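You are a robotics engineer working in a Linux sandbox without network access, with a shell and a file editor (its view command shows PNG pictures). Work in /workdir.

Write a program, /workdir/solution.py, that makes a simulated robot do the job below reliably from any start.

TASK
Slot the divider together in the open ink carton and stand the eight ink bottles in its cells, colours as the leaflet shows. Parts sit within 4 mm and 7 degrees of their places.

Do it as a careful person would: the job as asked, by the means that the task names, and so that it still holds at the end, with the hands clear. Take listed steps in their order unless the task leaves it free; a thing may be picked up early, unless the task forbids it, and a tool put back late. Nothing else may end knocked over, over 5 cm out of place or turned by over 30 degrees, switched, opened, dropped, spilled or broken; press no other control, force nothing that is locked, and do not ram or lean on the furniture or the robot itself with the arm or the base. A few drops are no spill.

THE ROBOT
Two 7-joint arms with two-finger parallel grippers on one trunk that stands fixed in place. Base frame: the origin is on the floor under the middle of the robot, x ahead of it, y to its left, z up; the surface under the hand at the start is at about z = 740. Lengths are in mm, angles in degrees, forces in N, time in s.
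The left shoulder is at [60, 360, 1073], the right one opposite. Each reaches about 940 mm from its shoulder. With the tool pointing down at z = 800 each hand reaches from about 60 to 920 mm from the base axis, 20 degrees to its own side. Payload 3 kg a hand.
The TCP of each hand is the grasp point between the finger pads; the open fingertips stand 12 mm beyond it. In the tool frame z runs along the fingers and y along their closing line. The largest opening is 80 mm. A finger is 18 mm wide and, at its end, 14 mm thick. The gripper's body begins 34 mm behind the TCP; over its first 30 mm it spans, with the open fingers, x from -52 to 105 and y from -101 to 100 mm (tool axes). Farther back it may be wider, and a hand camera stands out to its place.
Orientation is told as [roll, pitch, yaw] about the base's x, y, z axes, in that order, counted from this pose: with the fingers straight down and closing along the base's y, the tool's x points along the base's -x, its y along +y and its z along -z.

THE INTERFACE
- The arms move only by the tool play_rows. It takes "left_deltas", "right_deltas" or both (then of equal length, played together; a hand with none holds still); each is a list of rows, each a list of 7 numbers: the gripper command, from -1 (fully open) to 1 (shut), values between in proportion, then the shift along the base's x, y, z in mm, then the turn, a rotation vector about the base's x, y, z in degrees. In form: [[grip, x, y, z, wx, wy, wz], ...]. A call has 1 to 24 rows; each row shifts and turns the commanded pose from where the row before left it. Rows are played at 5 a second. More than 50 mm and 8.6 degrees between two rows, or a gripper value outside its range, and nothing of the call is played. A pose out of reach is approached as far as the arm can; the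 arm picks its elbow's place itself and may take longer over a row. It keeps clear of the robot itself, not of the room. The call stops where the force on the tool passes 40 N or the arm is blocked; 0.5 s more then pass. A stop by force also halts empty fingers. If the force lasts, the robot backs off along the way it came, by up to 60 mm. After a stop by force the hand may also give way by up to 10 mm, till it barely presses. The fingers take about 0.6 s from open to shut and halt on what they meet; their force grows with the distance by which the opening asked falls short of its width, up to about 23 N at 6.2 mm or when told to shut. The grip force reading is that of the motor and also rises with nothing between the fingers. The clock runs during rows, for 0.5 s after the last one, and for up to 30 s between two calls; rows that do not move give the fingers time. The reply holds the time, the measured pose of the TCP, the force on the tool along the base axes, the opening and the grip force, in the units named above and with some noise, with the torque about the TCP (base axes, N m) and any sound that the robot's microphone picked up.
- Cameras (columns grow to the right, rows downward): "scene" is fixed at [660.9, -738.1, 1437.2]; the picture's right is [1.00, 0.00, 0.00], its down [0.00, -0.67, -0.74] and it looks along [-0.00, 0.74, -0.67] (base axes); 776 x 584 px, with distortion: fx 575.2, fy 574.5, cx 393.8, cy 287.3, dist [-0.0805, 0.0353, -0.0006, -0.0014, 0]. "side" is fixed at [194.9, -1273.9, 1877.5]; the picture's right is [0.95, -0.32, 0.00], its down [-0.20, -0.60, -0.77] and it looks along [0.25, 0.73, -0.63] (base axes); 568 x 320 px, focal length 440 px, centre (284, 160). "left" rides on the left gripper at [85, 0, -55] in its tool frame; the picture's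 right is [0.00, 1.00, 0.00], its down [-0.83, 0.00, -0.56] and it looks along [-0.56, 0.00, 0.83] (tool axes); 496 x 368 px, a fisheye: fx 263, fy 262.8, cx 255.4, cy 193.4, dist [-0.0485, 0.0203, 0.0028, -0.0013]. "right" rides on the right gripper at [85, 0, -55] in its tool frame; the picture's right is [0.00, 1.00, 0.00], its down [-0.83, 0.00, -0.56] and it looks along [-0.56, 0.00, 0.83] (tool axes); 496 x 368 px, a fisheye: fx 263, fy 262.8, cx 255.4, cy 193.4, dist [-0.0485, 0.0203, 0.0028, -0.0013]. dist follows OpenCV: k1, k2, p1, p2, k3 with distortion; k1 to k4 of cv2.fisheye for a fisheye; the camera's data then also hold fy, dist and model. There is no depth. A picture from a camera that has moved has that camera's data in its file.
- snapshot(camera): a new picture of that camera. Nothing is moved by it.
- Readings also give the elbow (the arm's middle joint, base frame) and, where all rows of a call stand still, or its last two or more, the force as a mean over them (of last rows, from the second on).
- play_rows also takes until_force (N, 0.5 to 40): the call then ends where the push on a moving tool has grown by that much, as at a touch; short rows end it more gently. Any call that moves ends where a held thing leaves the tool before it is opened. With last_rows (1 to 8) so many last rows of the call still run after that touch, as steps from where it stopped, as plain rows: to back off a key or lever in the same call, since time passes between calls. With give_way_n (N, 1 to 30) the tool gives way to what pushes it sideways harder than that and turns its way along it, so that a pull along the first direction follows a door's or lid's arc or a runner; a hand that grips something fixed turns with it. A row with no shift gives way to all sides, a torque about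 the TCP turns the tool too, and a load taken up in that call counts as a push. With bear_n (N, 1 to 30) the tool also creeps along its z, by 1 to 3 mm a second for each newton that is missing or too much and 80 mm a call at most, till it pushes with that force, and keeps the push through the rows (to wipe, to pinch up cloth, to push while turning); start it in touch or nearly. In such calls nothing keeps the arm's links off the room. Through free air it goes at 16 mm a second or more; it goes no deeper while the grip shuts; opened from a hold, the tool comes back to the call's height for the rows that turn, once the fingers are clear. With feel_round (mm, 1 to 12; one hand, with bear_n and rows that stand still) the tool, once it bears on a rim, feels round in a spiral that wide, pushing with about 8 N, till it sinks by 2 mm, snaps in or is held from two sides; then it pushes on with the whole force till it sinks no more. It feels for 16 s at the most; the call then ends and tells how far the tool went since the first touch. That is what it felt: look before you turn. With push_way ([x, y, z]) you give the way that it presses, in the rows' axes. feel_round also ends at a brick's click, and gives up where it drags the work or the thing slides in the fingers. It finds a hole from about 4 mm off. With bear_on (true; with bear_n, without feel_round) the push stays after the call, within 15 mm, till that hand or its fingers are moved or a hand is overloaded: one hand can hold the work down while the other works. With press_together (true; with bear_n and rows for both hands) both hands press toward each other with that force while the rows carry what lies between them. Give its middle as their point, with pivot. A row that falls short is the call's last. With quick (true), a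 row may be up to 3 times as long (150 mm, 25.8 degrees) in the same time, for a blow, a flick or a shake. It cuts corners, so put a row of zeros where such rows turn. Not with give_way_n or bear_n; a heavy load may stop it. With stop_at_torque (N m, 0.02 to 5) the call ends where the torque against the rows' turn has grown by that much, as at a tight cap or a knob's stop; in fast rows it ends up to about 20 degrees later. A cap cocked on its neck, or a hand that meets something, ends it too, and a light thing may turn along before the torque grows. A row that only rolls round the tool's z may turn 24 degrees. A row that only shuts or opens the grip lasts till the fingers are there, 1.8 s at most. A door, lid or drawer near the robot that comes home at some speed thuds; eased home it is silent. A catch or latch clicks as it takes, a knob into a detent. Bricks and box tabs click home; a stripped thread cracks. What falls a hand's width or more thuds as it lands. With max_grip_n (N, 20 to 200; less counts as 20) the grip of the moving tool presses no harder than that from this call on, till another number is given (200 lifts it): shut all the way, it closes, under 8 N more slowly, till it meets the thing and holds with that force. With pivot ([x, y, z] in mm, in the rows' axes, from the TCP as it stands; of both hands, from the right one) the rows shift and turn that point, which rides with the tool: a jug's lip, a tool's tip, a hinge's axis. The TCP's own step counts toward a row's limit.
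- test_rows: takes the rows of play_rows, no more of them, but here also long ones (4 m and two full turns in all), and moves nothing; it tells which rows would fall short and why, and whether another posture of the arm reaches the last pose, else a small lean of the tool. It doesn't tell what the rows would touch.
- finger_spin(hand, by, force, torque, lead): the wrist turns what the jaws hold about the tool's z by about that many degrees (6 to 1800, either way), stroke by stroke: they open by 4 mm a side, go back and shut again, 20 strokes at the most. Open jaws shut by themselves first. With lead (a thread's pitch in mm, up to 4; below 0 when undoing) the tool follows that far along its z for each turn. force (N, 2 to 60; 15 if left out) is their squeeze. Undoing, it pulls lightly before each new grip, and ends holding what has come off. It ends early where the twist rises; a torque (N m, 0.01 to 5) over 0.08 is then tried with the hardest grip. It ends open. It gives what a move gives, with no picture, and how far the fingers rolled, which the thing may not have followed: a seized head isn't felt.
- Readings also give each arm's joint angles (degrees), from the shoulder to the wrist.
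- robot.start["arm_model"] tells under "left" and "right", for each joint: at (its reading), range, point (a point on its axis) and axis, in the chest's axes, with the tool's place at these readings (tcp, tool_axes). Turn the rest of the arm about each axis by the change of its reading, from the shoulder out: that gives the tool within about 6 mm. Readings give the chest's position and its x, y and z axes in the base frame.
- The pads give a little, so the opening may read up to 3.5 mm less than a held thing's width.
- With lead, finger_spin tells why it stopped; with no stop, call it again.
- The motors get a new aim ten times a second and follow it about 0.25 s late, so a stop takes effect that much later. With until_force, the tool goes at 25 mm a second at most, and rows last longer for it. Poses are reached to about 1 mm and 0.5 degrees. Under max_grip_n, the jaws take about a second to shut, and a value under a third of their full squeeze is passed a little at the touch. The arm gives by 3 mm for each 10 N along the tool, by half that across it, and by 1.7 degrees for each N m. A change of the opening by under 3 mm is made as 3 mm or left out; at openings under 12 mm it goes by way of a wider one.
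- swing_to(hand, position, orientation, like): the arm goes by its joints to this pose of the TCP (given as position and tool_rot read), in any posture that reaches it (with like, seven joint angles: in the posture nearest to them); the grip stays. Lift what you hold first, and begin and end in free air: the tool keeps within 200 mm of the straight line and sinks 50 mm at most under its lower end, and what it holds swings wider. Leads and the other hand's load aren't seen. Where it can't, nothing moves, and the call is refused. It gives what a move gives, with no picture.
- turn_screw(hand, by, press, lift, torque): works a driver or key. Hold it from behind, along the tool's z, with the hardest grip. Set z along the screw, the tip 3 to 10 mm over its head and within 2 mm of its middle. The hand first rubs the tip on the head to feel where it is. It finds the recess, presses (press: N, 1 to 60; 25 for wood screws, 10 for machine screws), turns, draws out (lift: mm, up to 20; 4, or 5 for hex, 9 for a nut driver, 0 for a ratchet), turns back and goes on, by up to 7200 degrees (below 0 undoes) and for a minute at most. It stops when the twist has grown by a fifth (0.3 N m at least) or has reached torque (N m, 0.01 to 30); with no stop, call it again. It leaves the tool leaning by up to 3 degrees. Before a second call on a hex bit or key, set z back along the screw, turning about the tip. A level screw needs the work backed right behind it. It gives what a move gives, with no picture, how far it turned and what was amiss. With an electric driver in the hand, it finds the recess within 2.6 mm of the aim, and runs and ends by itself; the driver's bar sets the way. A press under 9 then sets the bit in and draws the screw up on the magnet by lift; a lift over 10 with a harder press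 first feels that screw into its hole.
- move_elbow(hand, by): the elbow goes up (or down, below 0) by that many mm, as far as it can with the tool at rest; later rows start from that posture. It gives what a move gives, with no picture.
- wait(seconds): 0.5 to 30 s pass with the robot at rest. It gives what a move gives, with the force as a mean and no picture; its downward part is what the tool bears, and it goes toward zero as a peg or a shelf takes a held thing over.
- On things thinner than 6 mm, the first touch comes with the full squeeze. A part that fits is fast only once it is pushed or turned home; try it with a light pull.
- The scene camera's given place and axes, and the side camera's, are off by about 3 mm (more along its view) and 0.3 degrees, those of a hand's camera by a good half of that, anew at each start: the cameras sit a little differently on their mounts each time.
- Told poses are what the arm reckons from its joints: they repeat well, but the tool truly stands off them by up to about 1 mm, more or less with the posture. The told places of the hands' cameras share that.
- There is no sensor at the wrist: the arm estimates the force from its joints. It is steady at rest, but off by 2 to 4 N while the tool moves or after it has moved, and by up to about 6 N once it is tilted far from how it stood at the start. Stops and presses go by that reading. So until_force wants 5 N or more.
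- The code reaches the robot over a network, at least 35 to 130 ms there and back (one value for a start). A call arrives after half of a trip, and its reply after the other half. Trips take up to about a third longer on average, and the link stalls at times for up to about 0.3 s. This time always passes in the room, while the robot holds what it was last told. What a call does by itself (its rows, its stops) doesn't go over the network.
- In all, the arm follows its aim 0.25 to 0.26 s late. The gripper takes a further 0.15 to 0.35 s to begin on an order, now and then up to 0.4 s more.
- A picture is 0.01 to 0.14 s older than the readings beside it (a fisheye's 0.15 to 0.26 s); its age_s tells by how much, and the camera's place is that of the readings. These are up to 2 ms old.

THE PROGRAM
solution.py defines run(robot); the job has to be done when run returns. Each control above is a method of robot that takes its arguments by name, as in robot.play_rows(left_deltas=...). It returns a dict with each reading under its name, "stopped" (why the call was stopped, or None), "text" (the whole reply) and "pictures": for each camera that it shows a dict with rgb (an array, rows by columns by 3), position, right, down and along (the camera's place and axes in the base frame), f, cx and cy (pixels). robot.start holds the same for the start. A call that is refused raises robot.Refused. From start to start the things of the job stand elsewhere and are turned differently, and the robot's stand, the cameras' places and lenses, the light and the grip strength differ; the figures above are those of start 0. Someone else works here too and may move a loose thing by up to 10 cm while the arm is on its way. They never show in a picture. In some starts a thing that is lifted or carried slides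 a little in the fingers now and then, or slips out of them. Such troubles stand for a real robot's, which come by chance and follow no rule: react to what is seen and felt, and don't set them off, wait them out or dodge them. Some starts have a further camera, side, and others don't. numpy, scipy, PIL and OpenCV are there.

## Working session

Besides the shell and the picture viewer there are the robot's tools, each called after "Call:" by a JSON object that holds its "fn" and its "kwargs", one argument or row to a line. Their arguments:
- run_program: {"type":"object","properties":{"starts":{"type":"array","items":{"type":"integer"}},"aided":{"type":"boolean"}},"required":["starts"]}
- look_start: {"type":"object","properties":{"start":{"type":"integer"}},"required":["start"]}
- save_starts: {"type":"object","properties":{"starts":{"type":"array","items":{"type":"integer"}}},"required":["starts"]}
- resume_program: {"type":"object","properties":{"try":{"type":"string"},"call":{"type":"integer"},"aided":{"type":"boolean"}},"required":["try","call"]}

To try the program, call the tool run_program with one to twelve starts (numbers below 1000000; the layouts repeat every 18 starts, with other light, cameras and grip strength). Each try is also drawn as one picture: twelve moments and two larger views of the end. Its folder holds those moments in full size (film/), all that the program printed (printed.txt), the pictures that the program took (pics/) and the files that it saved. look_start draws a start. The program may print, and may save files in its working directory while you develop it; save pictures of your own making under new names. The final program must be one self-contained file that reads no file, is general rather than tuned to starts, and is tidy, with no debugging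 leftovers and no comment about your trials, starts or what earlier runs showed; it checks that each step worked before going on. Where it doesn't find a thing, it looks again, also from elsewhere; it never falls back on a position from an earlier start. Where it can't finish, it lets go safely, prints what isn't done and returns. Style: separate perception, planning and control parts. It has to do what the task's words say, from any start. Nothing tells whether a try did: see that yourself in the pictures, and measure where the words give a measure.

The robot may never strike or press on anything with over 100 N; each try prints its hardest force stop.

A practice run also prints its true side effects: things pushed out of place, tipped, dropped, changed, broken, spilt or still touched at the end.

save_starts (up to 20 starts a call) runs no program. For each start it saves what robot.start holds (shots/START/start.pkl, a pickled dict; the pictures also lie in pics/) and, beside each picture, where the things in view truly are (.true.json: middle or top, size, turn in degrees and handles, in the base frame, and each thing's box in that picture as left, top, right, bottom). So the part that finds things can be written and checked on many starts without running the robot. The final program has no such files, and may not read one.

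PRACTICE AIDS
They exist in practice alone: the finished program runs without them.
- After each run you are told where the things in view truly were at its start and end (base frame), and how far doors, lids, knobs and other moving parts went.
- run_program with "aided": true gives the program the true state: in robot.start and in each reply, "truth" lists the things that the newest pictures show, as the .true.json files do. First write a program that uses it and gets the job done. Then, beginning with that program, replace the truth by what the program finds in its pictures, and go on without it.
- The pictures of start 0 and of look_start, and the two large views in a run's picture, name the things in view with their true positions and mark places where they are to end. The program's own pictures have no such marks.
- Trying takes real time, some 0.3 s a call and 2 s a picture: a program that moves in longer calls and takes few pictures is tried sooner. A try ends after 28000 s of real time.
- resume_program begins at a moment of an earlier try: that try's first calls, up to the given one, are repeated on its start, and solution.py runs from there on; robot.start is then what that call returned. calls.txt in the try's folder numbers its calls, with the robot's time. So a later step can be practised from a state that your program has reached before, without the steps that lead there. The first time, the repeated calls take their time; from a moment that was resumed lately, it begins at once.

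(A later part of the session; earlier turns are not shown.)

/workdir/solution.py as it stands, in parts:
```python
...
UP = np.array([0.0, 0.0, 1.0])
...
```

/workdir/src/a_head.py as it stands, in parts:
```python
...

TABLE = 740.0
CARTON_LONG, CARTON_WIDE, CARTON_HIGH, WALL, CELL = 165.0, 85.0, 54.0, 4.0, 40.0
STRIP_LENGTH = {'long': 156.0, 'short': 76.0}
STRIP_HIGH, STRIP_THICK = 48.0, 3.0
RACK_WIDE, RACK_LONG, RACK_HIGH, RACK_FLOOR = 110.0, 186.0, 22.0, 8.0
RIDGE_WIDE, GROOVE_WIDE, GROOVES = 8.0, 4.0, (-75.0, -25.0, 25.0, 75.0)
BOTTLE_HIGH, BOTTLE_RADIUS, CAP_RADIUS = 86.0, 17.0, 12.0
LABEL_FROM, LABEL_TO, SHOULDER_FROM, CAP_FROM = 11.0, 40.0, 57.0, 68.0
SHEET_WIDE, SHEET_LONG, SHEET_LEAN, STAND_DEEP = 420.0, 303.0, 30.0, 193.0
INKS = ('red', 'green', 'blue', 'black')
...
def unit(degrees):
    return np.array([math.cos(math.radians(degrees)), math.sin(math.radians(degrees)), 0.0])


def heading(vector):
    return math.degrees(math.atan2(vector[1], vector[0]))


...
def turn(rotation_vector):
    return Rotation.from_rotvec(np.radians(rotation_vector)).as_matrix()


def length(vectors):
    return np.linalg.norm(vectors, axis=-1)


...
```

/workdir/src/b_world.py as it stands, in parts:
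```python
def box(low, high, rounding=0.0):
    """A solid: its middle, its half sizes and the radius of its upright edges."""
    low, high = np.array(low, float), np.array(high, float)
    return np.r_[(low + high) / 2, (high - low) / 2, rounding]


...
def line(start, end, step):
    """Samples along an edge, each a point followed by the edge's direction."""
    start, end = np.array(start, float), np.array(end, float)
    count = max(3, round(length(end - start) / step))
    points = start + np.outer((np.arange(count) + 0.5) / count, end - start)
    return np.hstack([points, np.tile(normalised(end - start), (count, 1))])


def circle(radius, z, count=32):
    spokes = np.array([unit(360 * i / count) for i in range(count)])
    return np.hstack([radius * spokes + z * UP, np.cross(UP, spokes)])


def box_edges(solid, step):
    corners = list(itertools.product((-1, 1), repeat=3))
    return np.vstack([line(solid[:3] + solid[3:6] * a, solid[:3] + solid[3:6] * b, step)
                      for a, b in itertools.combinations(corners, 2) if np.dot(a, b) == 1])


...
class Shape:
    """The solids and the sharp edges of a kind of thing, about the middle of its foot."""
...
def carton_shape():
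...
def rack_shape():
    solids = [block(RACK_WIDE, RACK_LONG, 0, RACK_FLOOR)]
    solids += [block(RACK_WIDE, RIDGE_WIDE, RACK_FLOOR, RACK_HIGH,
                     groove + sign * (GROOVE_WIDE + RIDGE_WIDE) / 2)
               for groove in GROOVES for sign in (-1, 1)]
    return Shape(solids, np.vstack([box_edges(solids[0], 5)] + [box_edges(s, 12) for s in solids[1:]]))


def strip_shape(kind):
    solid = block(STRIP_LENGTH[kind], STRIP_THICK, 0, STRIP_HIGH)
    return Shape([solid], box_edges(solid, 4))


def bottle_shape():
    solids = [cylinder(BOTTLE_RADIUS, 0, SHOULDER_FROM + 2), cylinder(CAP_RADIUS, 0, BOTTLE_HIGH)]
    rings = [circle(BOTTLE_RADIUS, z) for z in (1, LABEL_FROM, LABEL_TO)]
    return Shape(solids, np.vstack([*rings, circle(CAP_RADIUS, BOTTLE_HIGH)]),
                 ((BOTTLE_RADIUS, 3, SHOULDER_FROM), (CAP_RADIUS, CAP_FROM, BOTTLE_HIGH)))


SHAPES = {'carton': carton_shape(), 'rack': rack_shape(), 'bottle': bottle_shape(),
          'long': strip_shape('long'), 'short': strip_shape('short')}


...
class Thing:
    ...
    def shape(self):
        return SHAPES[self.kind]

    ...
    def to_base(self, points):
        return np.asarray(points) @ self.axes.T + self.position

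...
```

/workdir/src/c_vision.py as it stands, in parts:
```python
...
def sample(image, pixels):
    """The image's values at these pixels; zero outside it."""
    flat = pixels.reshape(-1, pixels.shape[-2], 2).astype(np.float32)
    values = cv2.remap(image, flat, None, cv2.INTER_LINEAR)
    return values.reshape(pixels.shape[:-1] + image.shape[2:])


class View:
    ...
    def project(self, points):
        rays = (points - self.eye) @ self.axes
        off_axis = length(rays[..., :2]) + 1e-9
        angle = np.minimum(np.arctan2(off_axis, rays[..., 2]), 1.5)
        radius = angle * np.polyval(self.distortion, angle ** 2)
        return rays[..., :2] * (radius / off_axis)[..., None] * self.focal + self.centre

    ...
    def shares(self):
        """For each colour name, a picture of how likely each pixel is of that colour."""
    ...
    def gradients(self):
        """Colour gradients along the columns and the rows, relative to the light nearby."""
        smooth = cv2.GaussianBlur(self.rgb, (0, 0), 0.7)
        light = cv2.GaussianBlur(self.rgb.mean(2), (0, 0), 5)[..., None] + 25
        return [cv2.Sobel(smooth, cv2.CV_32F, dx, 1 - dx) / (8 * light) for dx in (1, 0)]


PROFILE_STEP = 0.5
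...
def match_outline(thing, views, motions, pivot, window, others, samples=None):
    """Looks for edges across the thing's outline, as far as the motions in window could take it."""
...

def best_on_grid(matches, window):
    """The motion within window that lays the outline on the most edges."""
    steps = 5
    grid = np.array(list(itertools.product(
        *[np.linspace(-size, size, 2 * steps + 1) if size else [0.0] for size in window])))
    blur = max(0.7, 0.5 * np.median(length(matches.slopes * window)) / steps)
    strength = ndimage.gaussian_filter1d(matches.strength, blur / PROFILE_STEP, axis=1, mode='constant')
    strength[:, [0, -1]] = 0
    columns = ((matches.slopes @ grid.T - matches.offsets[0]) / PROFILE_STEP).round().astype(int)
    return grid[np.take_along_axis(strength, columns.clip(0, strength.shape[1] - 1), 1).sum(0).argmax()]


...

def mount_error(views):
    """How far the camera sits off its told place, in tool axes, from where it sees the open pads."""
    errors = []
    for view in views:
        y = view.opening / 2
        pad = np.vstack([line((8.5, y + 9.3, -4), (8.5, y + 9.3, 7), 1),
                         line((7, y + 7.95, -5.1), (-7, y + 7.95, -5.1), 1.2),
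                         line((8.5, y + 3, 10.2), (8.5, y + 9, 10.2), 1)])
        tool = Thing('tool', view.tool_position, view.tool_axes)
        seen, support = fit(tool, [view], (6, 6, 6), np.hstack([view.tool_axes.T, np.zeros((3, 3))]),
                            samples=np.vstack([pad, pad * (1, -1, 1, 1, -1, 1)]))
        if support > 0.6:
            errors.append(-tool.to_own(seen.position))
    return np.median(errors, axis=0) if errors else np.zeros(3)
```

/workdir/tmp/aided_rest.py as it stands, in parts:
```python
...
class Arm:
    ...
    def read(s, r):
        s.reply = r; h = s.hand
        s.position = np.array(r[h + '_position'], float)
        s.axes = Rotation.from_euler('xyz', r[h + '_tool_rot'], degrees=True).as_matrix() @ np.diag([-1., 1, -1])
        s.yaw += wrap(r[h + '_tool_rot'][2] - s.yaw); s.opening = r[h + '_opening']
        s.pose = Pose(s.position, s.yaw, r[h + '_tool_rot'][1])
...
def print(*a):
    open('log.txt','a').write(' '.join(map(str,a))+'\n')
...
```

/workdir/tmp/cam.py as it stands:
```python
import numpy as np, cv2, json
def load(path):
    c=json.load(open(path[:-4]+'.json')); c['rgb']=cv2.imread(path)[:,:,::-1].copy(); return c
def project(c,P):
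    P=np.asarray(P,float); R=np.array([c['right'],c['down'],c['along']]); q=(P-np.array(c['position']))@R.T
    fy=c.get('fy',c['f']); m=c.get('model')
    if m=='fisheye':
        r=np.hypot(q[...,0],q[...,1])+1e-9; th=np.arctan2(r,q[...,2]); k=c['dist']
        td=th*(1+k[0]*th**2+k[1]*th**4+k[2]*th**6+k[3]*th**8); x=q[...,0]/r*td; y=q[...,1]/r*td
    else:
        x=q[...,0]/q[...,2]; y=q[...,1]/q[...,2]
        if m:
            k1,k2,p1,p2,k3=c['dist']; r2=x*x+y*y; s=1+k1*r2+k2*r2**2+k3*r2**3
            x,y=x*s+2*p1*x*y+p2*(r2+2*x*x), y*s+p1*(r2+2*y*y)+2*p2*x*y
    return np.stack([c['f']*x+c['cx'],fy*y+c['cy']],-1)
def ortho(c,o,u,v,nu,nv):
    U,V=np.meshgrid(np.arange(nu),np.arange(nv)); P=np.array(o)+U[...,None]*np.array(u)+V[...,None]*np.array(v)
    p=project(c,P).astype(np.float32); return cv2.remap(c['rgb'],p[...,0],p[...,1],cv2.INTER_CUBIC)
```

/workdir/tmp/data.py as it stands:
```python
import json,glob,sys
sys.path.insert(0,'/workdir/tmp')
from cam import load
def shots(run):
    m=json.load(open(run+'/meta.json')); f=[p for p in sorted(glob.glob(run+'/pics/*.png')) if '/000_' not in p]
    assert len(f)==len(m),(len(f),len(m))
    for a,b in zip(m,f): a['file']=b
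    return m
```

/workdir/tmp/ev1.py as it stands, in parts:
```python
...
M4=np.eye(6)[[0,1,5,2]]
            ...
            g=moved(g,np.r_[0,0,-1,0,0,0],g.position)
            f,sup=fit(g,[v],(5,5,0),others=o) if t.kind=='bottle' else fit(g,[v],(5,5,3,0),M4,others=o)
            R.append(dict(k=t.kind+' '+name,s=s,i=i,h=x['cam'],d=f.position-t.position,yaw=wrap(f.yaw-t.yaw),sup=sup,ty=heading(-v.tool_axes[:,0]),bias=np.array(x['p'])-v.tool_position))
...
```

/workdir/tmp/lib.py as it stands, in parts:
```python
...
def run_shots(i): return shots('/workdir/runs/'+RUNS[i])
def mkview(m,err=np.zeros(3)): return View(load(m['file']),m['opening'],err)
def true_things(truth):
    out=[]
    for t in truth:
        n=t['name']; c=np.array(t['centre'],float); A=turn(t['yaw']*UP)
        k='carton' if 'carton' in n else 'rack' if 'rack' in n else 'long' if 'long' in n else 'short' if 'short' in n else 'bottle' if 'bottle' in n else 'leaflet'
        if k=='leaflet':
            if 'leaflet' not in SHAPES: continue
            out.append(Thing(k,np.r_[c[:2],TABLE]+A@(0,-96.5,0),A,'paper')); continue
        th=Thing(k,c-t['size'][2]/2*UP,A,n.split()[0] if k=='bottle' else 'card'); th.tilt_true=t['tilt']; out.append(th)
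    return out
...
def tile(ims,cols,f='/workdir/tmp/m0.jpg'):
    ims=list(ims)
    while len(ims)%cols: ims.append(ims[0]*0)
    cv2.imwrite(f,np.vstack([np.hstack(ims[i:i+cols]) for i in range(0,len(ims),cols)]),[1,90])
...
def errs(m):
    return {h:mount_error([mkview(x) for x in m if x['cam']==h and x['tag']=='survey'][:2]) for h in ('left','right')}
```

View /workdir/tmp/m0.jpg

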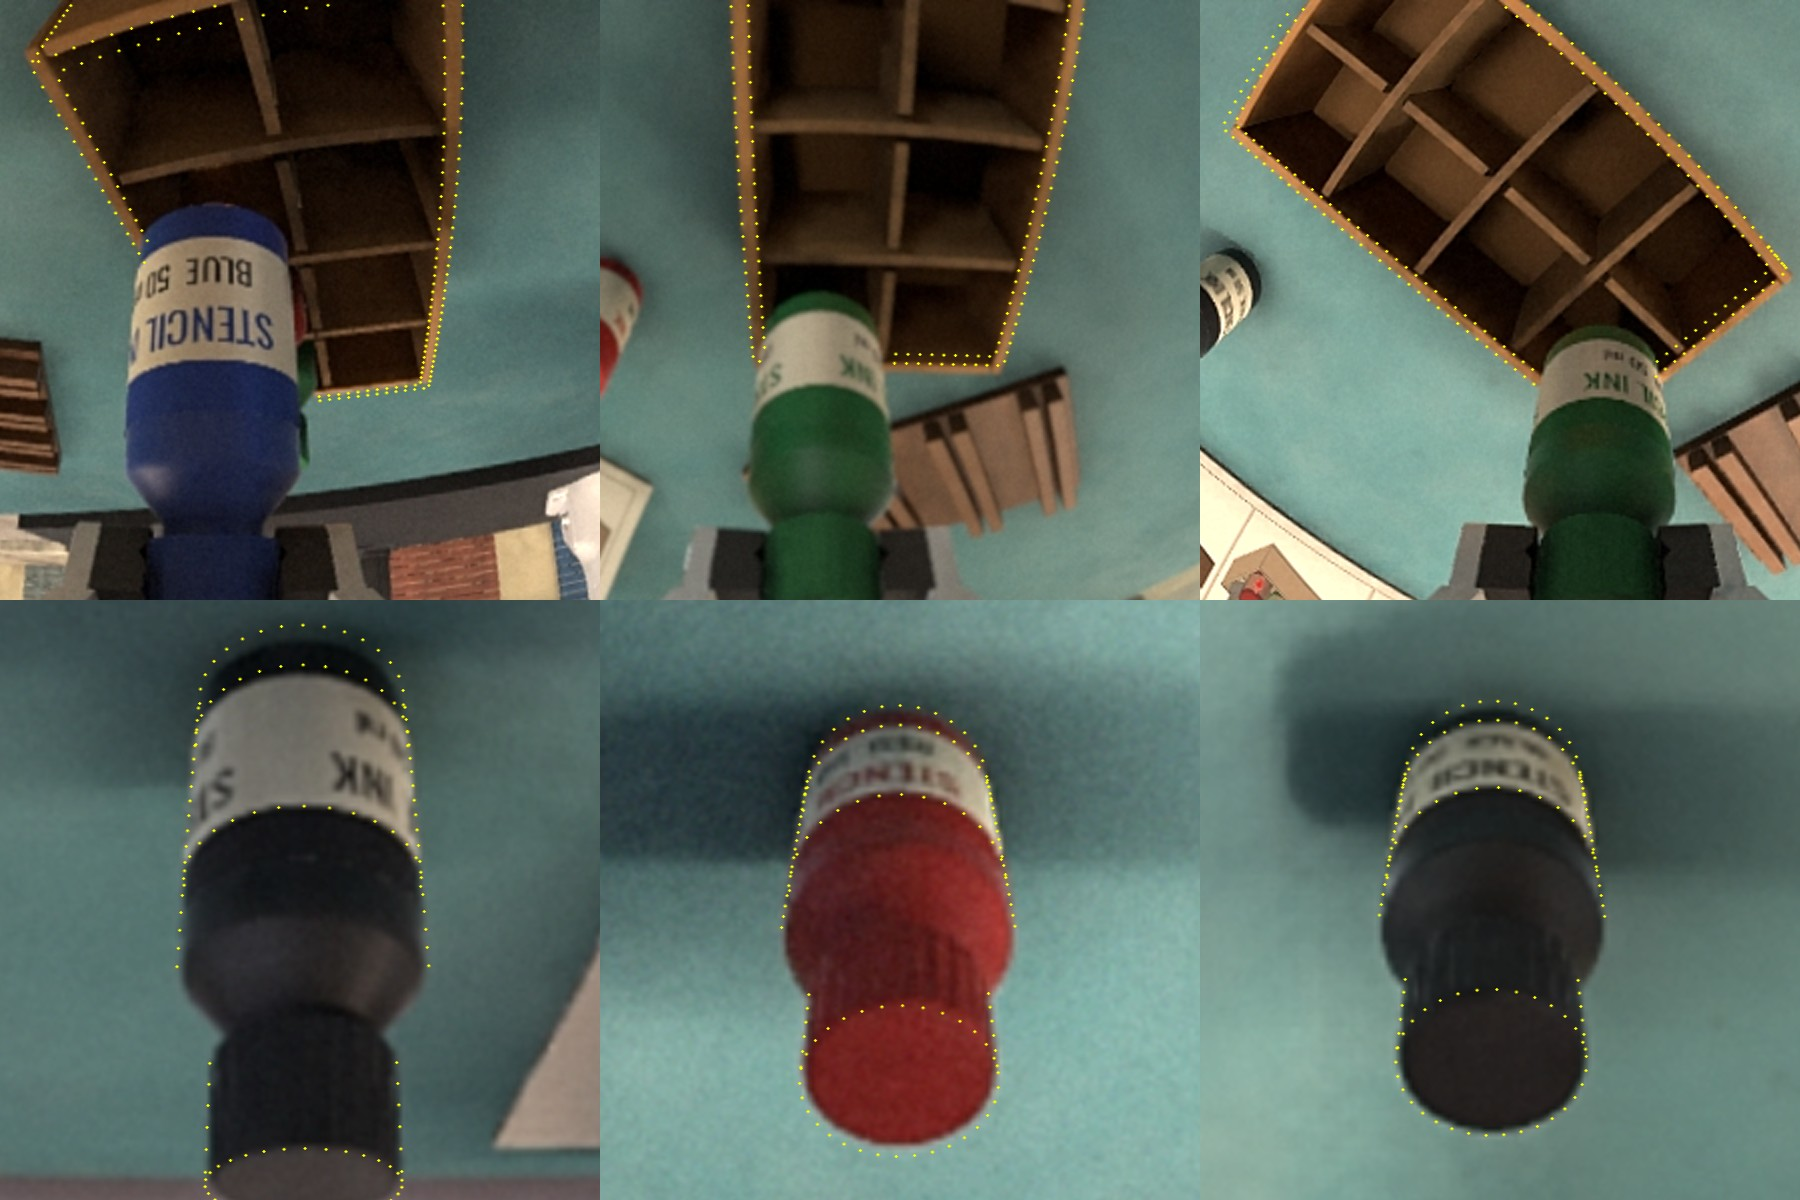

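```bash
cd /workdir; python3 - <<'E'
s=open('src/c_vision.py').read()
a=s.index('def best_on_grid'); b=s.index('def mount_error')
s=s[:a]+'''def likely_motions(matches, window):
    """The few motions on a grid over window that lay the outline on the most edges."""
    steps = 6
    grid = np.stack(np.meshgrid(*[np.linspace(-size, size, 2 * steps + 1) if size else [0.0]
                                  for size in window], indexing='ij'), -1)
    blur = max(0.7, 0.4 * np.median(length(matches.slopes * window)) / steps)
    strength = ndimage.gaussian_filter1d(matches.strength, blur / PROFILE_STEP, axis=1, mode='constant')
    strength[:, [0, -1]] = 0
    shifts = matches.slopes @ grid.reshape(-1, len(window)).T
    columns = ((shifts - matches.offsets[0]) / PROFILE_STEP).round().astype(int).clip(0, strength.shape[1] - 1)
    score = np.take_along_axis(strength, columns, 1).sum(0).reshape(grid.shape[:-1])
    tops = score == ndimage.maximum_filter(score, 3)
    return grid[tops][np.argsort(-score[tops])[:5]]


def polished(matches, motion, spread):
    """The least-squares motion onto the nearest edges, and how well the samples then lie on them."""
    rows = np.arange(len(matches.slopes))
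    for tolerance in (1.8, 1.3, 0.9, 0.9):
        misses = matches.peaks - (matches.slopes @ motion)[:, None]
        pull = matches.strength * np.exp(-0.5 * (misses / tolerance) ** 2)
        nearest = pull.argmax(1)
        weights, targets = pull[rows, nearest], matches.peaks[rows, nearest]
        normal = matches.slopes.T @ (matches.slopes * weights[:, None]) + np.diag(1 / np.square(spread))
        motion = np.linalg.solve(normal, matches.slopes.T @ (weights * targets))
    return motion, weights.mean()


def moved(thing, twist, pivot):
    rotation = turn(twist[3:])
    return replace(thing, position=pivot + rotation @ (thing.position - pivot) + twist[:3],
                   axes=rotation @ thing.axes)


def shift(direction):
    return np.r_[direction, 0, 0, 0]


def spin(axis):
    return np.r_[0, 0, 0, axis]


def fit(thing, views, freedoms, others=(), pivot=None, samples=None):
    """Moves a thing onto its edges in the views; gives it and the share of its outline found.

    freedoms lists pairs of a motion and how far to search along it.
    """
    motions, window = (np.array(column, float) for column in zip(*freedoms))
    pivot = thing.position if pivot is None else pivot
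    support = 0.0
    for share in (1.0, 0.7, 0.0):
        matches = match_outline(thing, views, motions, pivot, share * window, others, samples)
        if matches is None:
            return thing, 0.0
        motion, support = max((polished(matches, start, np.maximum(window, 1.0))
                               for start in [0 * window, *likely_motions(matches, share * window)]),
                              key=lambda result: result[1])
        twist = motion @ motions
        thing, pivot = moved(thing, twist, pivot), pivot + twist[:3]
    return thing, support


def on_table(thing, by, degrees):
    """The freedoms of a thing that rests on the table."""
    return [(shift(unit(thing.yaw)), by), (shift(unit(thing.yaw + 90)), by), (spin(UP), degrees)]


'''+s[b:]
s=s.replace('''fit(tool, [view], (6, 6, 6), np.hstack([view.tool_axes.T, np.zeros((3, 3))]),''','''fit(tool, [view], [(shift(axis), 6) for axis in view.tool_axes.T],''')
open('src/c_vision.py','w').write(s)
s=open('tmp/ev1.py').read()
s=s.replace("fit(g,[v],(5,5,0),others=o) if t.kind=='bottle' else fit(g,[v],(5,5,3,0),M4,others=o)","fit(g,[v],on_table(g,5,0)[:2],o) if t.kind=='bottle' else fit(g,[v],on_table(g,5,3)+[(shift(UP),0)],o)")
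open('tmp/ev1.py','w').write(s)
E
cat > tmp/shapecal.py <<'E'
import sys; sys.path.insert(0,'tmp')
from lib import *
import pickle
R=pickle.load(open('tmp/R.pkl','rb')); W={}
for key in sorted({(r['s'],r['h']) for r in R}): W[key]=np.median([r['d'] for r in R if (r['s'],r['h'])==key and 'carton' in r['k']],0)
pickle.dump(W,open('tmp/W.pkl','wb'))
# accumulate edge strength in (r,z) profile space
rs=np.arange(8,20,.1); zs=np.arange(-4,92,.25); side=np.zeros((len(zs),len(rs))); front={r:np.zeros(len(zs)) for r in (17,11.5)}; n=0
prof=np.zeros((200,)); rk=np.zeros(400); rz=np.zeros(200)
for s in range(18):
    m=run_shots(s); E=errs(m)
    for x in m:
        if x['tag'].split()[0] in('hover','open') and 'bottle' in x['tag']:
            v=mkview(x,E[x['cam']]); t=min([t for t in true_things(x['truth']) if t.kind=='bottle'],key=lambda t:length(t.position+80*UP-v.tool_position))
            p=t.position+W[s,x['cam']]; G=np.sqrt((v.gradients[0]**2+v.gradients[1]**2).sum(2)); G=np.minimum(G,.25)*v.free; e=v.eye-p; h=heading(e)
            for sg in(-1,1):
                P=p+rs[None,:,None]*unit(h+sg*math.degrees(math.acos(15/length(e[:2]))))+zs[:,None,None]*UP; side+=sample(G,v.project(P))
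            for r in front:
                for a in (-20,0,20): front[r]+=sample(G,v.project(p+r*unit(h+a)+zs[:,None]*UP))
            n+=1
for z in (3,8,20,35,45,52,55,58,61,64,67,70,76,82): print(z,rs[side[np.searchsorted(zs,z)].argmax()].round(1),end=' | ')
print()
for r,f in front.items(): print(r,[(zs[i],round(f[i]/n/3,3)) for i in range(1,len(f)-1) if f[i]==f[max(0,i-6):i+7].max() and f[i]/n/3>.03])
E
python3 tmp/shapecal.py
```

```text
3 16.9 | 8 17.4 | 20 17.6 | 35 16.7 | 45 17.0 | 52 16.7 | 55 16.7 | 58 16.5 | 61 15.8 | 64 14.7 | 67 11.8 | 70 12.1 | 76 12.1 | 82 12.1 | 
17 [(np.float64(3.0), np.float64(0.129)), (np.float64(11.25), np.float64(0.227)), (np.float64(17.75), np.float64(0.085)), (np.float64(21.5), np.float64(0.09)), (np.float64(29.0), np.float64(0.104)), (np.float64(39.0), np.float64(0.226)), (np.float64(48.25), np.float64(0.032)), (np.float64(56.75), np.float64(0.058)), (np.float64(70.25), np.float64(0.048)), (np.float64(73.75), np.float64(0.048)), (np.float64(77.25), np.float64(0.037)), (np.float64(90.5), np.float64(0.046))]
11.5 [(np.float64(1.0), np.float64(0.164)), (np.float64(7.25), np.float64(0.091)), (np.float64(13.0), np.float64(0.088)), (np.float64(26.25), np.float64(0.17)), (np.float64(30.25), np.float64(0.141)), (np.float64(46.25), np.float64(0.042)), (np.float64(50.0), np.float64(0.042)), (np.float64(68.5), np.float64(0.056)), (np.float64(86.25), np.float64(0.071))]
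```

```bash
cd /workdir; python3 - <<'E'
s=open('src/a_head.py').read()
s=s.replace("= 11.0, 40.0, 57.0, 68.0","= 11.2, 39.0, 57.0, 68.0")
open('src/a_head.py','w').write(s)
s=open('src/b_world.py').read()
s=s.replace("for z in (1, LABEL_FROM","for z in (3, LABEL_FROM").replace("((BOTTLE_RADIUS, 3, SHOULDER_FROM), (CAP_RADIUS, CAP_FROM, BOTTLE_HIGH))","((BOTTLE_RADIUS, 4, SHOULDER_FROM - 2), (CAP_RADIUS, CAP_FROM, BOTTLE_HIGH))").replace("circle(CAP_RADIUS, BOTTLE_HIGH)","circle(CAP_RADIUS - 0.2, BOTTLE_HIGH - 0.2)")
open('src/b_world.py','w').write(s)
E
python3 tmp/ev1.py; python3 tmp/ev1b.py | tail -8
cat > tmp/rackcal.py <<'E'
import sys; sys.path.insert(0,'tmp')
from lib import *
import pickle
W=pickle.load(open('tmp/W.pkl','rb'))
ys=np.arange(-100,100,.2); zs=np.arange(0,26,.5); acc=np.zeros((len(zs),len(ys))); xs=np.arange(-65,65,.2); ax=np.zeros((len(zs),len(xs)));ax2=ax.copy()
for s in range(18):
    m=run_shots(s); E=errs(m)
    for x in m:
        if x['tag'].split()[0] in('hover','open') and 'strip' in x['tag']:
            v=mkview(x,E[x['cam']]); t=[t for t in true_things(x['truth']) if t.kind=='rack']
            if not t: continue
            t=t[0]; t.position=t.position+W[s,x['cam']]; t,_=fit(t,[v],on_table(t,2,1)); G=np.minimum(np.sqrt((v.gradients[0]**2+v.gradients[1]**2).sum(2)),.15)*v.free
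            for xx in (-50,-45,45,50): acc+=sample(G,v.project(t.to_base(xx*X+ys[None,:,None]*Y+zs[:,None,None]*UP)))
            for yy in (-50,0,50): ax+=sample(G,v.project(t.to_base(yy*Y+xs[None,:,None]*X+zs[:,None,None]*UP)))
            for yy in (-81,-69,-31,-19,19,31,69,81): ax2+=sample(G,v.project(t.to_base(yy*Y+xs[None,:,None]*X+zs[:,None,None]*UP)))
def pk(A,u):
    M=(A==ndimage.maximum_filter(A,(25,15)))&(A>.45*A.max()); print([(round(float(u[j]),1),float(zs[i]),round(float(A[i,j]/A.max()),2)) for j,i in zip(*np.nonzero(M.T))])
pk(acc,ys); pk(ax,xs); pk(ax2,xs)
E
python3 tmp/rackcal.py
```

```text
bottle hover 149 med [-0.33  0.04 -1.    0.07] sd [0.71 0.53 0.   0.63] sup [0.53 0.61 0.72] err [1.57 2.15 2.43] worst [(11, 86), (6, 56), (5, 63), (8, 77)]
carton above bottle 141 med [-0.04  0.   -1.09 -0.06] sd [0.26 0.34 0.45 0.29] sup [0.68 0.74 0.83] err [0.73 1.41 1.47] worst [(11, 69), (16, 62), (14, 52), (13, 92)]
carton above strip 72 med [ 0.09 -0.02 -1.22  0.14] sd [0.35 0.39 0.34 0.37] sup [0.7  0.76 0.82] err [0.81 1.31 1.33] worst [(2, 10), (9, 10), (5, 11), (0, 34)]
carton after bottle 141 med [ 0.14 -0.03 -1.13 -0.01] sd [0.24 0.3  0.52 0.29] sup [0.67 0.74 0.83] err [0.83 1.45 5.2 ] worst [(14, 61), (12, 104), (14, 54), (16, 64)]
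carton after strip 72 med [ 0.32 -0.01 -1.21  0.08] sd [0.28 0.36 0.33 0.36] sup [0.67 0.78 0.83] err [0.86 0.99 1.  ] worst [(11, 15), (6, 27), (2, 12), (3, 19)]
carton carry bottle 141 med [-0.01 -0.1  -1.04 -0.03] sd [0.36 0.44 0.55 0.32] sup [0.69 0.75 0.86] err [0.96 1.32 2.01] worst [(16, 61), (15, 37), (16, 75), (12, 101)]
carton carry strip 72 med [ 0.05 -0.04 -1.35  0.12] sd [0.4  0.49 0.45 0.39] sup [0.77 0.8  0.85] err [1.09 1.28 1.38] worst [(8, 17), (9, 9), (11, 19), (0, 26)]
rack hover 73 med [ 0.49 -0.24 -1.74  0.02] sd [0.49 0.74 0.53 0.28] sup [0.46 0.48 0.55] err [1.46 2.   2.12] worst [(2, 6), (11, 23), (11, 16), (0, 16)]
[(-93.6, 2.0, 0.76), (-86.6, 8.5, 0.77), (-86.4, 0.0, 0.78), (-85.8, 22.5, 0.86), (-80.8, 15.5, 0.79), (-78.0, 8.5, 0.78), (-77.4, 22.0, 0.97), (-72.0, 23.0, 0.93), (-71.4, 13.5, 0.64), (-71.0, 0.0, 0.73), (-68.2, 4.0, 0.67), (-64.0, 22.0, 0.94), (-63.2, 10.0, 0.81), (-36.2, 9.0, 0.71), (-35.8, 22.5, 0.77), (-33.8, 2.5, 0.75), (-32.2, 13.5, 0.76), (-28.8, 0.5, 0.74), (-27.4, 22.0, 1.0), (-22.4, 22.5, 0.96), (-21.6, 9.5, 0.72), (-20.8, 0.0, 0.75), (-17.6, 13.0, 0.58), (-14.0, 22.5, 0.85), (-13.8, 9.0, 0.69), (14.0, 8.5, 0.69), (14.0, 22.5, 0.83), (19.2, 16.0, 0.56), (20.6, 0.0, 0.73), (22.4, 12.0, 0.71), (22.6, 22.5, 0.97), (27.4, 22.0, 0.98), (28.8, 0.0, 0.79), (32.4, 13.5, 0.69), (34.0, 3.0, 0.67), (35.8, 22.5, 0.67), (36.2, 9.0, 0.71), (37.0, 0.0, 0.61), (62.8, 11.0, 0.77), (63.8, 22.5, 0.9), (70.8, 0.5, 0.7), (71.4, 13.5, 0.59), (72.8, 22.0, 0.91), (76.8, 23.5, 0.94), (78.4, 8.0, 0.77), (80.8, 15.5, 0.8), (86.2, 22.0, 0.89), (86.8, 0.0, 0.77), (87.2, 7.5, 0.76), (93.8, 1.5, 0.75)]
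[(-58.8, 21.0, 0.84), (-55.0, 7.5, 1.0), (-38.6, 25.5, 0.52), (-27.6, 25.5, 0.52), (38.8, 25.5, 0.6), (43.8, 20.0, 0.51), (54.8, 8.0, 0.82)]
[(-58.2, 18.5, 0.78), (-55.0, 0.0, 0.86), (-54.8, 21.5, 0.98), (-53.0, 15.5, 0.97), (-50.4, 2.5, 0.87), (-50.4, 25.5, 0.49), (-43.0, 15.5, 0.68), (-36.6, 16.0, 0.71), (-34.6, 25.5, 0.47), (-34.4, 4.5, 0.67), (-31.2, 15.5, 0.66), (-31.0, 25.5, 0.46), (-30.0, 4.0, 0.67), (-25.6, 15.5, 0.65), (-25.4, 4.0, 0.66), (-22.2, 15.5, 0.64), (-19.6, 4.0, 0.66), (-19.0, 15.5, 0.65), (-13.2, 4.0, 0.64), (-11.6, 15.5, 0.65), (-5.4, 4.0, 0.6), (-4.6, 15.5, 0.63), (-4.0, 25.5, 0.46), (4.0, 15.5, 0.65), (5.2, 25.5, 0.48), (9.8, 15.0, 0.67), (14.2, 13.0, 0.66), (19.4, 25.5, 0.46), (20.2, 4.0, 0.62), (22.2, 25.5, 0.46), (24.0, 4.0, 0.62), (27.2, 25.5, 0.47), (30.8, 4.0, 0.62), (31.2, 15.5, 0.65), (31.2, 25.5, 0.49), (34.4, 25.5, 0.5), (34.8, 4.0, 0.61), (34.8, 15.5, 0.66), (38.6, 15.5, 0.66), (40.2, 4.0, 0.61), (42.2, 15.5, 0.65), (45.8, 4.0, 0.61), (47.0, 15.5, 0.67), (49.8, 3.5, 0.69), (54.6, 22.0, 1.0), (55.8, 3.5, 0.74), (58.0, 19.0, 0.9), (59.8, 6.5, 0.68)]
```

```bash
cd /workdir; python3 - <<'E'
s=open('src/a_head.py').read()
s=s.replace("RIDGE_WIDE, GROOVE_WIDE, GROOVES = 8.0, 4.0,","RIDGE_WIDE, GROOVE_WIDE, GROOVES = 8.5, 5.0,").replace("TABLE = 740.0","TABLE = 739.0")
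open('src/a_head.py','w').write(s)
s=open('src/b_world.py').read()
s=s.replace('''SHAPES = {'carton': carton_shape(), 'rack': rack_shape(), 'bottle': bottle_shape(),
          'long': strip_shape('long'), 'short': strip_shape('short')}
''','''def leaflet_shape():
    edges = box_edges(box((-SHEET_WIDE / 2, 0, 0), (SHEET_WIDE / 2, 1, SHEET_LONG)), 8)
    stand = box((-SHEET_WIDE / 2, 0, 0), (SHEET_WIDE / 2, STAND_DEEP, SHEET_LONG))
    return Shape([stand], edges[edges[:, 1] == 0])


SHAPES = {'carton': carton_shape(), 'rack': rack_shape(), 'bottle': bottle_shape(),
          'long': strip_shape('long'), 'short': strip_shape('short'), 'leaflet': leaflet_shape()}
''')
s+='''

def resting(kind, colour, spot, yaw, lying=False):
    """A thing on the table. A lying one has its middle over spot and its top toward yaw + 90."""
    foot, axes = np.array([spot[0], spot[1], TABLE]), turn(yaw * UP)
    if kind == 'leaflet':
        axes = axes @ turn(-SHEET_LEAN * X)
    elif lying:
        high, thick = (BOTTLE_HIGH, 2 * BOTTLE_RADIUS) if kind == 'bottle' else (STRIP_HIGH, STRIP_THICK)
        axes = axes @ turn(-90 * X)
        foot += thick / 2 * UP - high / 2 * axes[:, 2]
    return Thing(kind, foot, axes, colour)
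'''
open('src/b_world.py','w').write(s)
s=open('tmp/lib.py').read()
s=s.replace("out.append(Thing(k,np.r_[c[:2],TABLE]+A@(0,-96.5,0),A,'paper')); continue","out.append(resting(k,'paper',c+A@(0,-96.5,0),t['yaw'])); continue").replace("th=Thing(k,c-t['size'][2]/2*UP,","th=Thing(k,c-(t['size'][2]/2+1)*UP,")
open('tmp/lib.py','w').write(s)
E
cat > src/d_search.py <<'E'


# ============================================================================================
# Perception: finding the things
# ============================================================================================

SEARCH_STEP = 4.0
SEARCH_GRID = np.stack(np.meshgrid(np.arange(160, 1200, SEARCH_STEP),
                                   np.arange(-760, 760, SEARCH_STEP), indexing='ij'), -1)


def patch(long, wide, z, y=0.0, counts=(7, 4)):
    return [(a, y + b, z) for a in np.linspace(-long / 2, long / 2, counts[0])
            for b in np.linspace(-wide / 2, wide / 2, counts[1])]


def border(long, wide, z, y=0.0):
    return [p for p in patch(long, wide, z, y, (7, 7))
            if abs(p[0]) > 0.49 * long or abs(p[1] - y) > 0.49 * wide]


def probes(kind, lying):
    """Points inside and just outside a thing that rests on the table, and the yaws to try."""
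    if kind == 'carton':
        inside = [p for z in (3, 52) for p in patch(CARTON_LONG - 8, CARTON_WIDE - 8, z)]
        return inside, border(CARTON_LONG + 14, CARTON_WIDE + 14, 52), range(0, 180, 6)
    if kind == 'rack':
        inside = patch(RACK_WIDE - 8, RACK_LONG - 8, 3, counts=(5, 8))
        return inside, border(RACK_WIDE + 16, RACK_LONG + 16, 17), range(0, 180, 6)
    if kind == 'leaflet':
        slope = math.tan(math.radians(SHEET_LEAN))
        inside = [p for z in (17, 130, 245) for p in patch(SHEET_WIDE - 14, 0, z, z * slope, (14, 1))]
        outside = [p for z in (17, 130, 245) for p in patch(SHEET_WIDE + 16, 0, z, z * slope, (2, 1))]
        return inside, outside + patch(SHEET_WIDE, 0, 3, -8, (6, 1)), range(-150, -30, 4)
    if kind == 'bottle' and lying:
        inside = patch(20, 12, 17, 8, (3, 2)) + patch(12, 18, 17, 29, (2, 3)) + patch(20, 0, 17, -38, (3, 1))
        return inside, border(46, 98, 17) + patch(20, 12, 17, -18, (3, 2)), range(0, 360, 12)
    if kind == 'bottle':
        inside = [*circle(7, 82, 6)[:, :3], *circle(10, 52, 6)[:, :3]]
        return inside, [*circle(19, 82, 10)[:, :3], *circle(25, 52, 10)[:, :3]], [0]
    long = STRIP_LENGTH[kind]
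    return patch(long - 8, STRIP_HIGH - 8, 3), border(long + 12, STRIP_HIGH + 12, 3), range(0, 180, 6)


class Search:
    """Lays the colours of several views over each other, height by height, to find things."""

    def __init__(self, views):
        self.views = views
        self.pixels = {}

    def evidence(self, z, colour):
        """Over the search grid at this height: how surely the colour is there, and how surely not."""
        if z not in self.pixels:
            points = np.dstack([SEARCH_GRID, np.full(SEARCH_GRID.shape[:2], TABLE + z)])
            self.pixels[z] = [view.project(points).astype(np.float32) for view in self.views]
        free, there, table = (np.array([sample(image(view), pixels)
                                        for view, pixels in zip(self.views, self.pixels[z])])
                              for image in (lambda v: v.free, lambda v: v.shares[colour],
                                            lambda v: v.shares['table']))
        return (there.sum(0) - 2 * table.sum(0)) / (free.sum(0) + 0.2), (free - there).max(0)

    def candidates(self, kind, colour, count, lying=False):
        """The places where a thing of this kind fits the colours best."""
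        inside, outside, yaws = probes(kind, lying)
        layers = {z: self.evidence(z, colour) for z in {p[2] for p in [*inside, *outside]}}
        margin, (rows, columns) = 80, SEARCH_GRID.shape[:2]
        layers = {z: [np.pad(image, margin) for image in images] for z, images in layers.items()}
        scores = np.zeros((len(yaws), rows, columns), np.float32)
        for score, yaw in zip(scores, yaws):
            for side, points, weight in ((0, inside, 0.6), (1, outside, 0.4)):
                offsets = (np.array(points) @ turn(yaw * UP).T / SEARCH_STEP).round().astype(int) + margin
                for (i, j, _), point in zip(offsets, points):
                    score += weight / len(points) * layers[point[2]][side][i:i + rows, j:j + columns]
        best = scores.max(0)
        tops = np.argwhere((best == ndimage.maximum_filter(best, 7)) & (best > 0.5))
        tops = sorted(map(tuple, tops), key=lambda top: -best[top])[:count]
        return [(resting(kind, colour, SEARCH_GRID[top], yaws[scores[:, top[0], top[1]].argmax()], lying), best[top])
                for top in tops]
E
cat > tmp/ev2.py <<'E'
import sys; sys.path.insert(0,'tmp')
from lib import *
import time
for s in map(int,sys.argv[1:]):
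    m=run_shots(s); E=errs(m); xs=[x for x in m if x['tag']=='survey' and x['cam']!='scene']; V=[mkview(x,E[x['cam']]) for x in xs]
    T=[]
    for x in m:
        if x['tag'] in('survey','leaflet'):
            for t in true_things(x['truth']):
                if not any(u.kind==t.kind and length(u.position-t.position)<5 for u in T): T.append(t)
    t0=time.time(); S=Search(V); out=[]
    for kind,col,n,ly in [('carton','card',3,0),('rack','card',3,0),('leaflet','paper',2,0)]+[('bottle',c,3,0) for c in INKS]+[('bottle',c,1,1) for c in INKS]+[('short','card',1,1)]:
        o=[]
        for t,sc in S.candidates(kind,col,n,bool(ly)):
            f,sup=fit(t,V,on_table(t,10 if kind=='leaflet' else 7,0 if kind=='bottle' and not ly else 6))
            same=[u for u in T if u.kind==kind and u.colour==col]
            e=min([length((u.position-f.position)[:2]) for u in same],default=-1)
            o.append(f'{sc:.2f}/{sup:.2f}/{e:.0f}')
        out.append((col if kind=='bottle' else kind)[:5]+('L' if ly else '')+' '+' '.join(o))
    print(s,len(V),f'{time.time()-t0:.0f}s',' | '.join(out))
E
python3 tmp/ev2.py 0 1 2 3 4 5 6 7 8 > tmp/o1.txt & python3 tmp/ev2.py 9 10 11 12 13 14 15 16 17 > tmp/o2.txt; wait; cat tmp/o1.txt tmp/o2.txt
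```

```text
0 7 4s carto 0.91/0.64/2 0.83/0.24/287 0.62/0.19/682 | rack 0.90/0.51/1 0.76/0.21/294 0.72/0.18/312 | leafl 0.84/0.56/7 0.74/0.29/47 | red 0.98/0.70/0 0.97/0.68/1 0.67/0.19/668 | green 0.98/0.61/0 0.98/0.56/2 0.56/0.14/280 | blue 0.98/0.62/2 0.96/0.57/1 0.53/0.22/160 | black 0.89/0.63/1 0.88/0.60/1 0.75/0.16/858 | redL 0.91/0.34/658 | greenL 0.53/0.19/4 | blueL 0.52/0.22/74 | blackL 0.74/0.12/565 | shortL 0.86/0.36/271
1 4 3s carto 0.95/0.65/3 0.80/0.24/329 0.56/0.28/442 | rack 0.90/0.52/3 0.63/0.21/329 0.61/0.18/351 | leafl 0.58/0.48/676 0.57/0.71/7 | red 0.97/0.62/2 0.97/0.64/2 0.74/0.23/568 | green 0.97/0.51/2 0.95/0.55/2 0.58/0.20/276 | blue 0.97/0.58/3 0.97/0.58/3 0.52/0.17/236 | black 0.84/0.59/3 0.84/0.60/4 0.73/0.16/587 | redL 0.84/0.35/594 | greenL 0.62/0.29/296 | blueL 0.59/0.24/197 | blackL 0.74/0.15/618 | shortL 0.83/0.40/300
2 4 2s carto 0.95/0.73/2 0.81/0.26/215 0.64/0.18/895 | rack 0.91/0.53/1 0.74/0.21/210 0.65/0.20/1070 | leafl 0.61/0.77/4 0.55/0.37/645 | red 0.97/0.70/2 0.96/0.68/2 0.75/0.21/474 | green 0.96/0.56/2 0.96/0.56/2 0.53/0.17/197 | blue 0.95/0.64/2 0.91/0.58/3 0.51/0.19/213 | black 0.81/0.60/2 0.81/0.60/3 0.73/0.15/561 | redL 0.82/0.25/585 | greenL 0.61/0.36/486 | blueL 0.52/0.40/237 | blackL 0.75/0.26/545 | shortL 0.87/0.26/141
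3 4 2s carto 0.93/0.77/1 0.83/0.29/319 0.56/0.29/312 | rack 0.87/0.59/0 0.68/0.23/297 0.67/0.22/308 | leafl 0.65/0.84/3 0.55/0.52/115 | red 0.96/0.73/1 0.93/0.65/2 0.77/0.20/530 | green 0.97/0.67/1 0.96/0.64/1 0.54/0.17/128 | blue 0.95/0.65/1 0.95/0.70/1 0.52/0.19/327 | black 0.90/0.66/1 0.80/0.19/940 0.79/0.69/1 | redL 0.84/0.34/525 | greenL 0.53/0.25/216 | blueL 0.61/0.31/55 | blackL 0.74/0.31/726 | shortL 0.83/0.46/309
4 4 2s carto 0.91/0.68/2 0.72/0.27/266 0.68/0.38/54 | rack 0.81/0.55/2 0.73/0.27/268 0.65/0.24/282 | leafl 0.64/0.70/2 | red 0.97/0.70/2 0.96/0.70/1 0.79/0.26/682 | green 0.96/0.60/1 0.95/0.70/2 0.53/0.17/430 | blue 0.96/0.59/1 0.96/0.63/1 0.52/0.17/228 | black 0.88/0.63/2 0.83/0.63/1 0.73/0.21/757 | redL 0.83/0.32/659 | greenL 0.56/0.27/56 | blueL 0.52/0.25/248 | blackL 0.75/0.16/773 | shortL 0.80/0.45/209
5 5 4s carto 0.93/0.67/2 0.81/0.23/436 0.57/0.29/447 | rack 0.90/0.46/2 0.64/0.18/458 0.60/0.15/461 | leafl 0.77/0.68/2 0.77/0.68/2 | red 0.97/0.68/2 0.94/0.63/3 0.74/0.20/737 | green 0.94/0.66/2 0.93/0.51/1 0.55/0.14/303 | blue 0.98/0.55/1 0.97/0.52/2 0.50/0.12/217 | black 0.83/0.61/2 0.78/0.59/1 0.70/0.29/781 | redL 0.86/0.27/735 | greenL 0.56/0.19/54 | blueL 0.54/0.26/74 | blackL 0.75/0.32/464 | shortL 0.81/0.41/424
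6 5 3s carto 0.94/0.77/3 0.83/0.27/251 0.57/0.24/413 | rack 0.90/0.55/2 0.75/0.19/266 0.72/0.19/251 | leafl 0.81/0.59/5 0.67/0.31/360 | red 0.97/0.72/2 0.96/0.76/1 0.76/0.21/527 | green 0.97/0.65/2 0.97/0.70/2 0.57/0.22/267 | blue 0.96/0.63/1 0.96/0.64/1 0.52/0.17/317 | black 0.89/0.70/2 0.89/0.70/2 0.79/0.16/718 | redL 0.87/0.38/557 | greenL 0.52/0.25/262 | blueL 0.52/0.33/555 | blackL 0.75/0.29/524 | shortL 0.87/0.33/225
7 4 3s carto 0.92/0.67/2 0.78/0.26/354 0.58/0.23/414 | rack 0.85/0.54/1 0.71/0.37/35 0.64/0.25/368 | leafl 0.68/0.75/2 0.53/0.16/92 | red 0.96/0.69/2 0.95/0.70/2 0.74/0.23/796 | green 0.97/0.67/2 0.95/0.61/2 0.51/0.19/291 | blue 0.97/0.61/2 0.97/0.58/1 0.51/0.24/143 | black 0.88/0.68/2 0.78/0.22/655 0.71/0.22/703 | redL 0.83/0.25/791 | greenL 0.56/0.30/75 | blueL 0.64/0.24/14 | blackL 0.74/0.30/594 | shortL 0.83/0.32/311
8 5 3s carto 0.94/0.77/2 0.80/0.29/203 0.59/0.29/324 | rack 0.92/0.55/2 0.66/0.26/211 0.65/0.25/200 | leafl 0.79/0.61/5 0.72/0.19/164 | red 0.97/0.72/1 0.97/0.72/2 0.74/0.17/712 | green 0.97/0.64/2 0.97/0.65/1 0.55/0.16/236 | blue 0.95/0.66/2 0.95/0.71/2 0.52/0.23/252 | black 0.84/0.71/1 0.79/0.62/2 0.74/0.25/820 | redL 0.85/0.28/711 | greenL 0.52/0.21/313 | blueL 0.56/0.25/68 | blackL 0.75/0.30/444 | shortL 0.79/0.43/58
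9 4 2s carto 0.95/0.75/3 0.81/0.28/208 0.55/0.28/403 | rack 0.89/0.53/2 0.63/0.27/221 0.57/0.20/453 | leafl 0.62/0.71/2 0.54/0.27/672 | red 0.96/0.65/3 0.89/0.62/6 0.78/0.27/591 | green 0.96/0.57/4 0.96/0.59/2 0.54/0.17/167 | blue 0.97/0.68/2 0.97/0.61/3 0.52/0.22/218 | black 0.89/0.70/2 0.86/0.66/2 0.76/0.19/790 | redL 0.84/0.34/589 | greenL 0.58/0.35/418 | blueL 0.52/0.41/329 | blackL 0.73/0.15/449 | shortL 0.87/0.40/203
10 4 3s carto 0.95/0.64/4 0.76/0.21/237 0.61/0.16/486 | rack 0.83/0.50/3 0.64/0.21/247 0.60/0.21/551 | leafl 0.69/0.78/1 0.58/0.21/43 | red 0.96/0.68/3 0.95/0.71/3 0.74/0.30/830 | green 0.96/0.55/4 0.96/0.62/3 | blue 0.96/0.62/4 0.96/0.58/3 | black 0.83/0.62/3 0.81/0.66/3 0.77/0.20/854 | redL 0.76/0.22/836 | greenL  | blueL  | blackL 0.74/0.29/572 | shortL 0.84/0.39/209
11 7 4s carto 0.93/0.72/1 0.85/0.33/207 0.59/0.36/84 | rack 0.93/0.58/1 0.78/0.26/202 0.74/0.26/221 | leafl 0.83/0.84/4 0.70/0.26/732 | red 0.97/0.74/0 0.97/0.73/0 0.76/0.26/676 | green 0.98/0.63/0 0.97/0.68/1 0.57/0.20/259 | blue 0.98/0.67/1 0.98/0.64/0 0.53/0.26/207 | black 0.89/0.69/0 0.86/0.70/1 0.76/0.21/747 | redL 0.90/0.33/696 | greenL 0.57/0.33/326 | blueL 0.53/0.24/250 | blackL 0.78/0.21/813 | shortL 0.84/0.59/20
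12 7 4s carto 0.95/0.58/0 0.85/0.33/215 0.69/0.19/833 | rack 0.92/0.43/1 0.80/0.19/221 0.69/0.15/1069 | leafl 0.85/0.58/8 0.74/0.34/21 | red 0.98/0.67/2 0.97/0.64/2 0.67/0.22/655 | green 0.98/0.59/2 0.96/0.57/1 0.55/0.18/250 | blue 0.97/0.59/2 0.96/0.57/1 0.51/0.20/322 | black 0.91/0.59/2 0.79/0.62/3 0.70/0.13/562 | redL 0.90/0.31/710 | greenL 0.51/0.22/339 | blueL 0.51/0.22/503 | blackL 0.72/0.39/613 | shortL 0.88/0.26/275
13 4 3s carto 0.95/0.64/1 0.81/0.22/307 0.57/0.24/316 | rack 0.90/0.45/1 0.69/0.20/320 0.59/0.17/455 | leafl 0.63/0.80/5 0.53/0.47/99 | red 0.96/0.68/2 0.96/0.71/2 0.79/0.26/916 | green 0.96/0.59/2 0.95/0.60/2 0.52/0.15/197 | blue 0.96/0.61/2 0.95/0.58/3 | black 0.80/0.66/2 0.79/0.63/1 0.70/0.13/542 | redL 0.83/0.25/889 | greenL 0.54/0.21/301 | blueL 0.54/0.25/184 | blackL 0.75/0.25/466 | shortL 0.89/0.25/307
14 4 3s carto 0.88/0.69/1 0.80/0.21/284 0.57/0.25/210 | rack 0.89/0.46/1 0.69/0.18/277 0.69/0.18/292 | leafl 0.69/0.61/2 0.55/0.31/612 | red 0.96/0.64/1 0.93/0.59/2 0.72/0.23/688 | green 0.95/0.58/1 0.94/0.58/2 0.53/0.18/222 | blue 0.96/0.57/1 0.85/0.55/2 0.56/0.34/47 | black 0.81/0.60/3 0.76/0.65/1 0.73/0.18/300 | redL 0.81/0.38/730 | greenL 0.51/0.27/179 | blueL 0.77/0.43/26 | blackL 0.74/0.11/326 | shortL 0.81/0.24/302
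15 4 3s carto 0.87/0.65/1 0.78/0.29/303 0.66/0.34/30 | rack 0.90/0.55/3 0.71/0.21/314 0.70/0.23/296 | leafl 0.64/0.21/670 0.62/0.23/668 | red 0.96/0.77/2 0.95/0.70/1 0.78/0.27/745 | green 0.96/0.68/2 0.96/0.63/2 0.53/0.30/355 | blue 0.96/0.66/1 0.95/0.63/2 0.51/0.25/230 | black 0.82/0.70/1 0.82/0.72/2 0.75/0.14/317 | redL 0.85/0.37/788 | greenL 0.60/0.38/324 | blueL 0.63/0.37/80 | blackL 0.74/0.23/360 | shortL 0.83/0.33/269
16 7 4s carto 0.93/0.68/0 0.80/0.25/220 0.58/0.26/433 | rack 0.94/0.46/1 0.68/0.19/223 0.64/0.20/545 | leafl 0.82/0.73/3 0.77/0.44/44 | red 0.98/0.68/1 0.96/0.75/2 0.72/0.21/776 | green 0.98/0.60/1 0.98/0.59/1 0.57/0.16/189 | blue 0.98/0.63/1 0.95/0.55/2 0.54/0.21/152 | black 0.87/0.66/3 0.86/0.64/1 0.75/0.14/512 | redL 0.89/0.29/808 | greenL 0.57/0.30/75 | blueL 0.60/0.27/8 | blackL 0.74/0.21/572 | shortL 0.84/0.34/161
17 5 2s carto 0.88/0.76/1 0.74/0.27/209 0.59/0.27/736 | rack 0.86/0.60/2 0.74/0.22/209 0.63/0.20/495 | leafl 0.79/0.58/3 0.70/0.33/46 | red 0.97/0.72/1 0.96/0.75/1 0.73/0.21/883 | green 0.95/0.59/1 0.82/0.62/1 0.56/0.23/167 | blue 0.97/0.67/1 0.97/0.69/1 0.54/0.24/95 | black 0.86/0.73/1 0.82/0.66/1 0.73/0.15/524 | redL 0.87/0.40/823 | greenL 0.52/0.28/275 | blueL 0.55/0.23/7 | blackL 0.74/0.11/582 | shortL 0.85/0.41/246
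```

```bash
cd /workdir; cat > tmp/v2.py <<'E'
import sys; sys.path.insert(0,'tmp')
from lib import *
ims=[]
for s,idx in ((11,5),(12,5),(0,5),(3,None)):
    m=run_shots(s); E=errs(m); xs=[x for x in m if x['tag'] in('survey','leaflet') and x['cam']!='scene']; V=[mkview(x,E[x['cam']]) for x in xs]
    f,sup=max((fit(t,V,on_table(t,12,6)) for t,_ in Search(V).candidates('leaflet','paper',3)),key=lambda r:r[1]); print(f.position,f.yaw,sup)
    v=mkview(m[idx],E['right']) if idx else V[-1]
    U,W=np.meshgrid(np.arange(-220,220,.5),np.arange(313,-10,-.5)); im=sample(v.rgb,v.project(f.to_base(np.dstack([U,0*U,W]))))[:,:,::-1].clip(0,255).astype(np.uint8).copy()
    for u in range(-200,201,50): cv2.putText(im,str(u),((u+220)*2,640),0,.4,(0,255,255)); cv2.line(im,((u+220)*2,620),((u+220)*2,645),(0,255,255))
    for w in range(0,301,50): cv2.putText(im,str(w),(850,(313-w)*2),0,.4,(0,255,255)); cv2.line(im,(860,(313-w)*2),(880,(313-w)*2),(0,255,255))
    ims.append(im)
tile(ims,2)
E
python3 tmp/v2.py
```

```text
[966.09 -26.91 739.  ] -91.53187808613924 0.8185562311861229
[963.47 147.79 739.  ] -88.84307501337082 0.5855897729342768
[912.74 -12.47 739.  ] -87.55313652771511 0.5542273628069639
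[818.07 -29.99 739.  ] -89.99642743741052 0.7848343753959528
```

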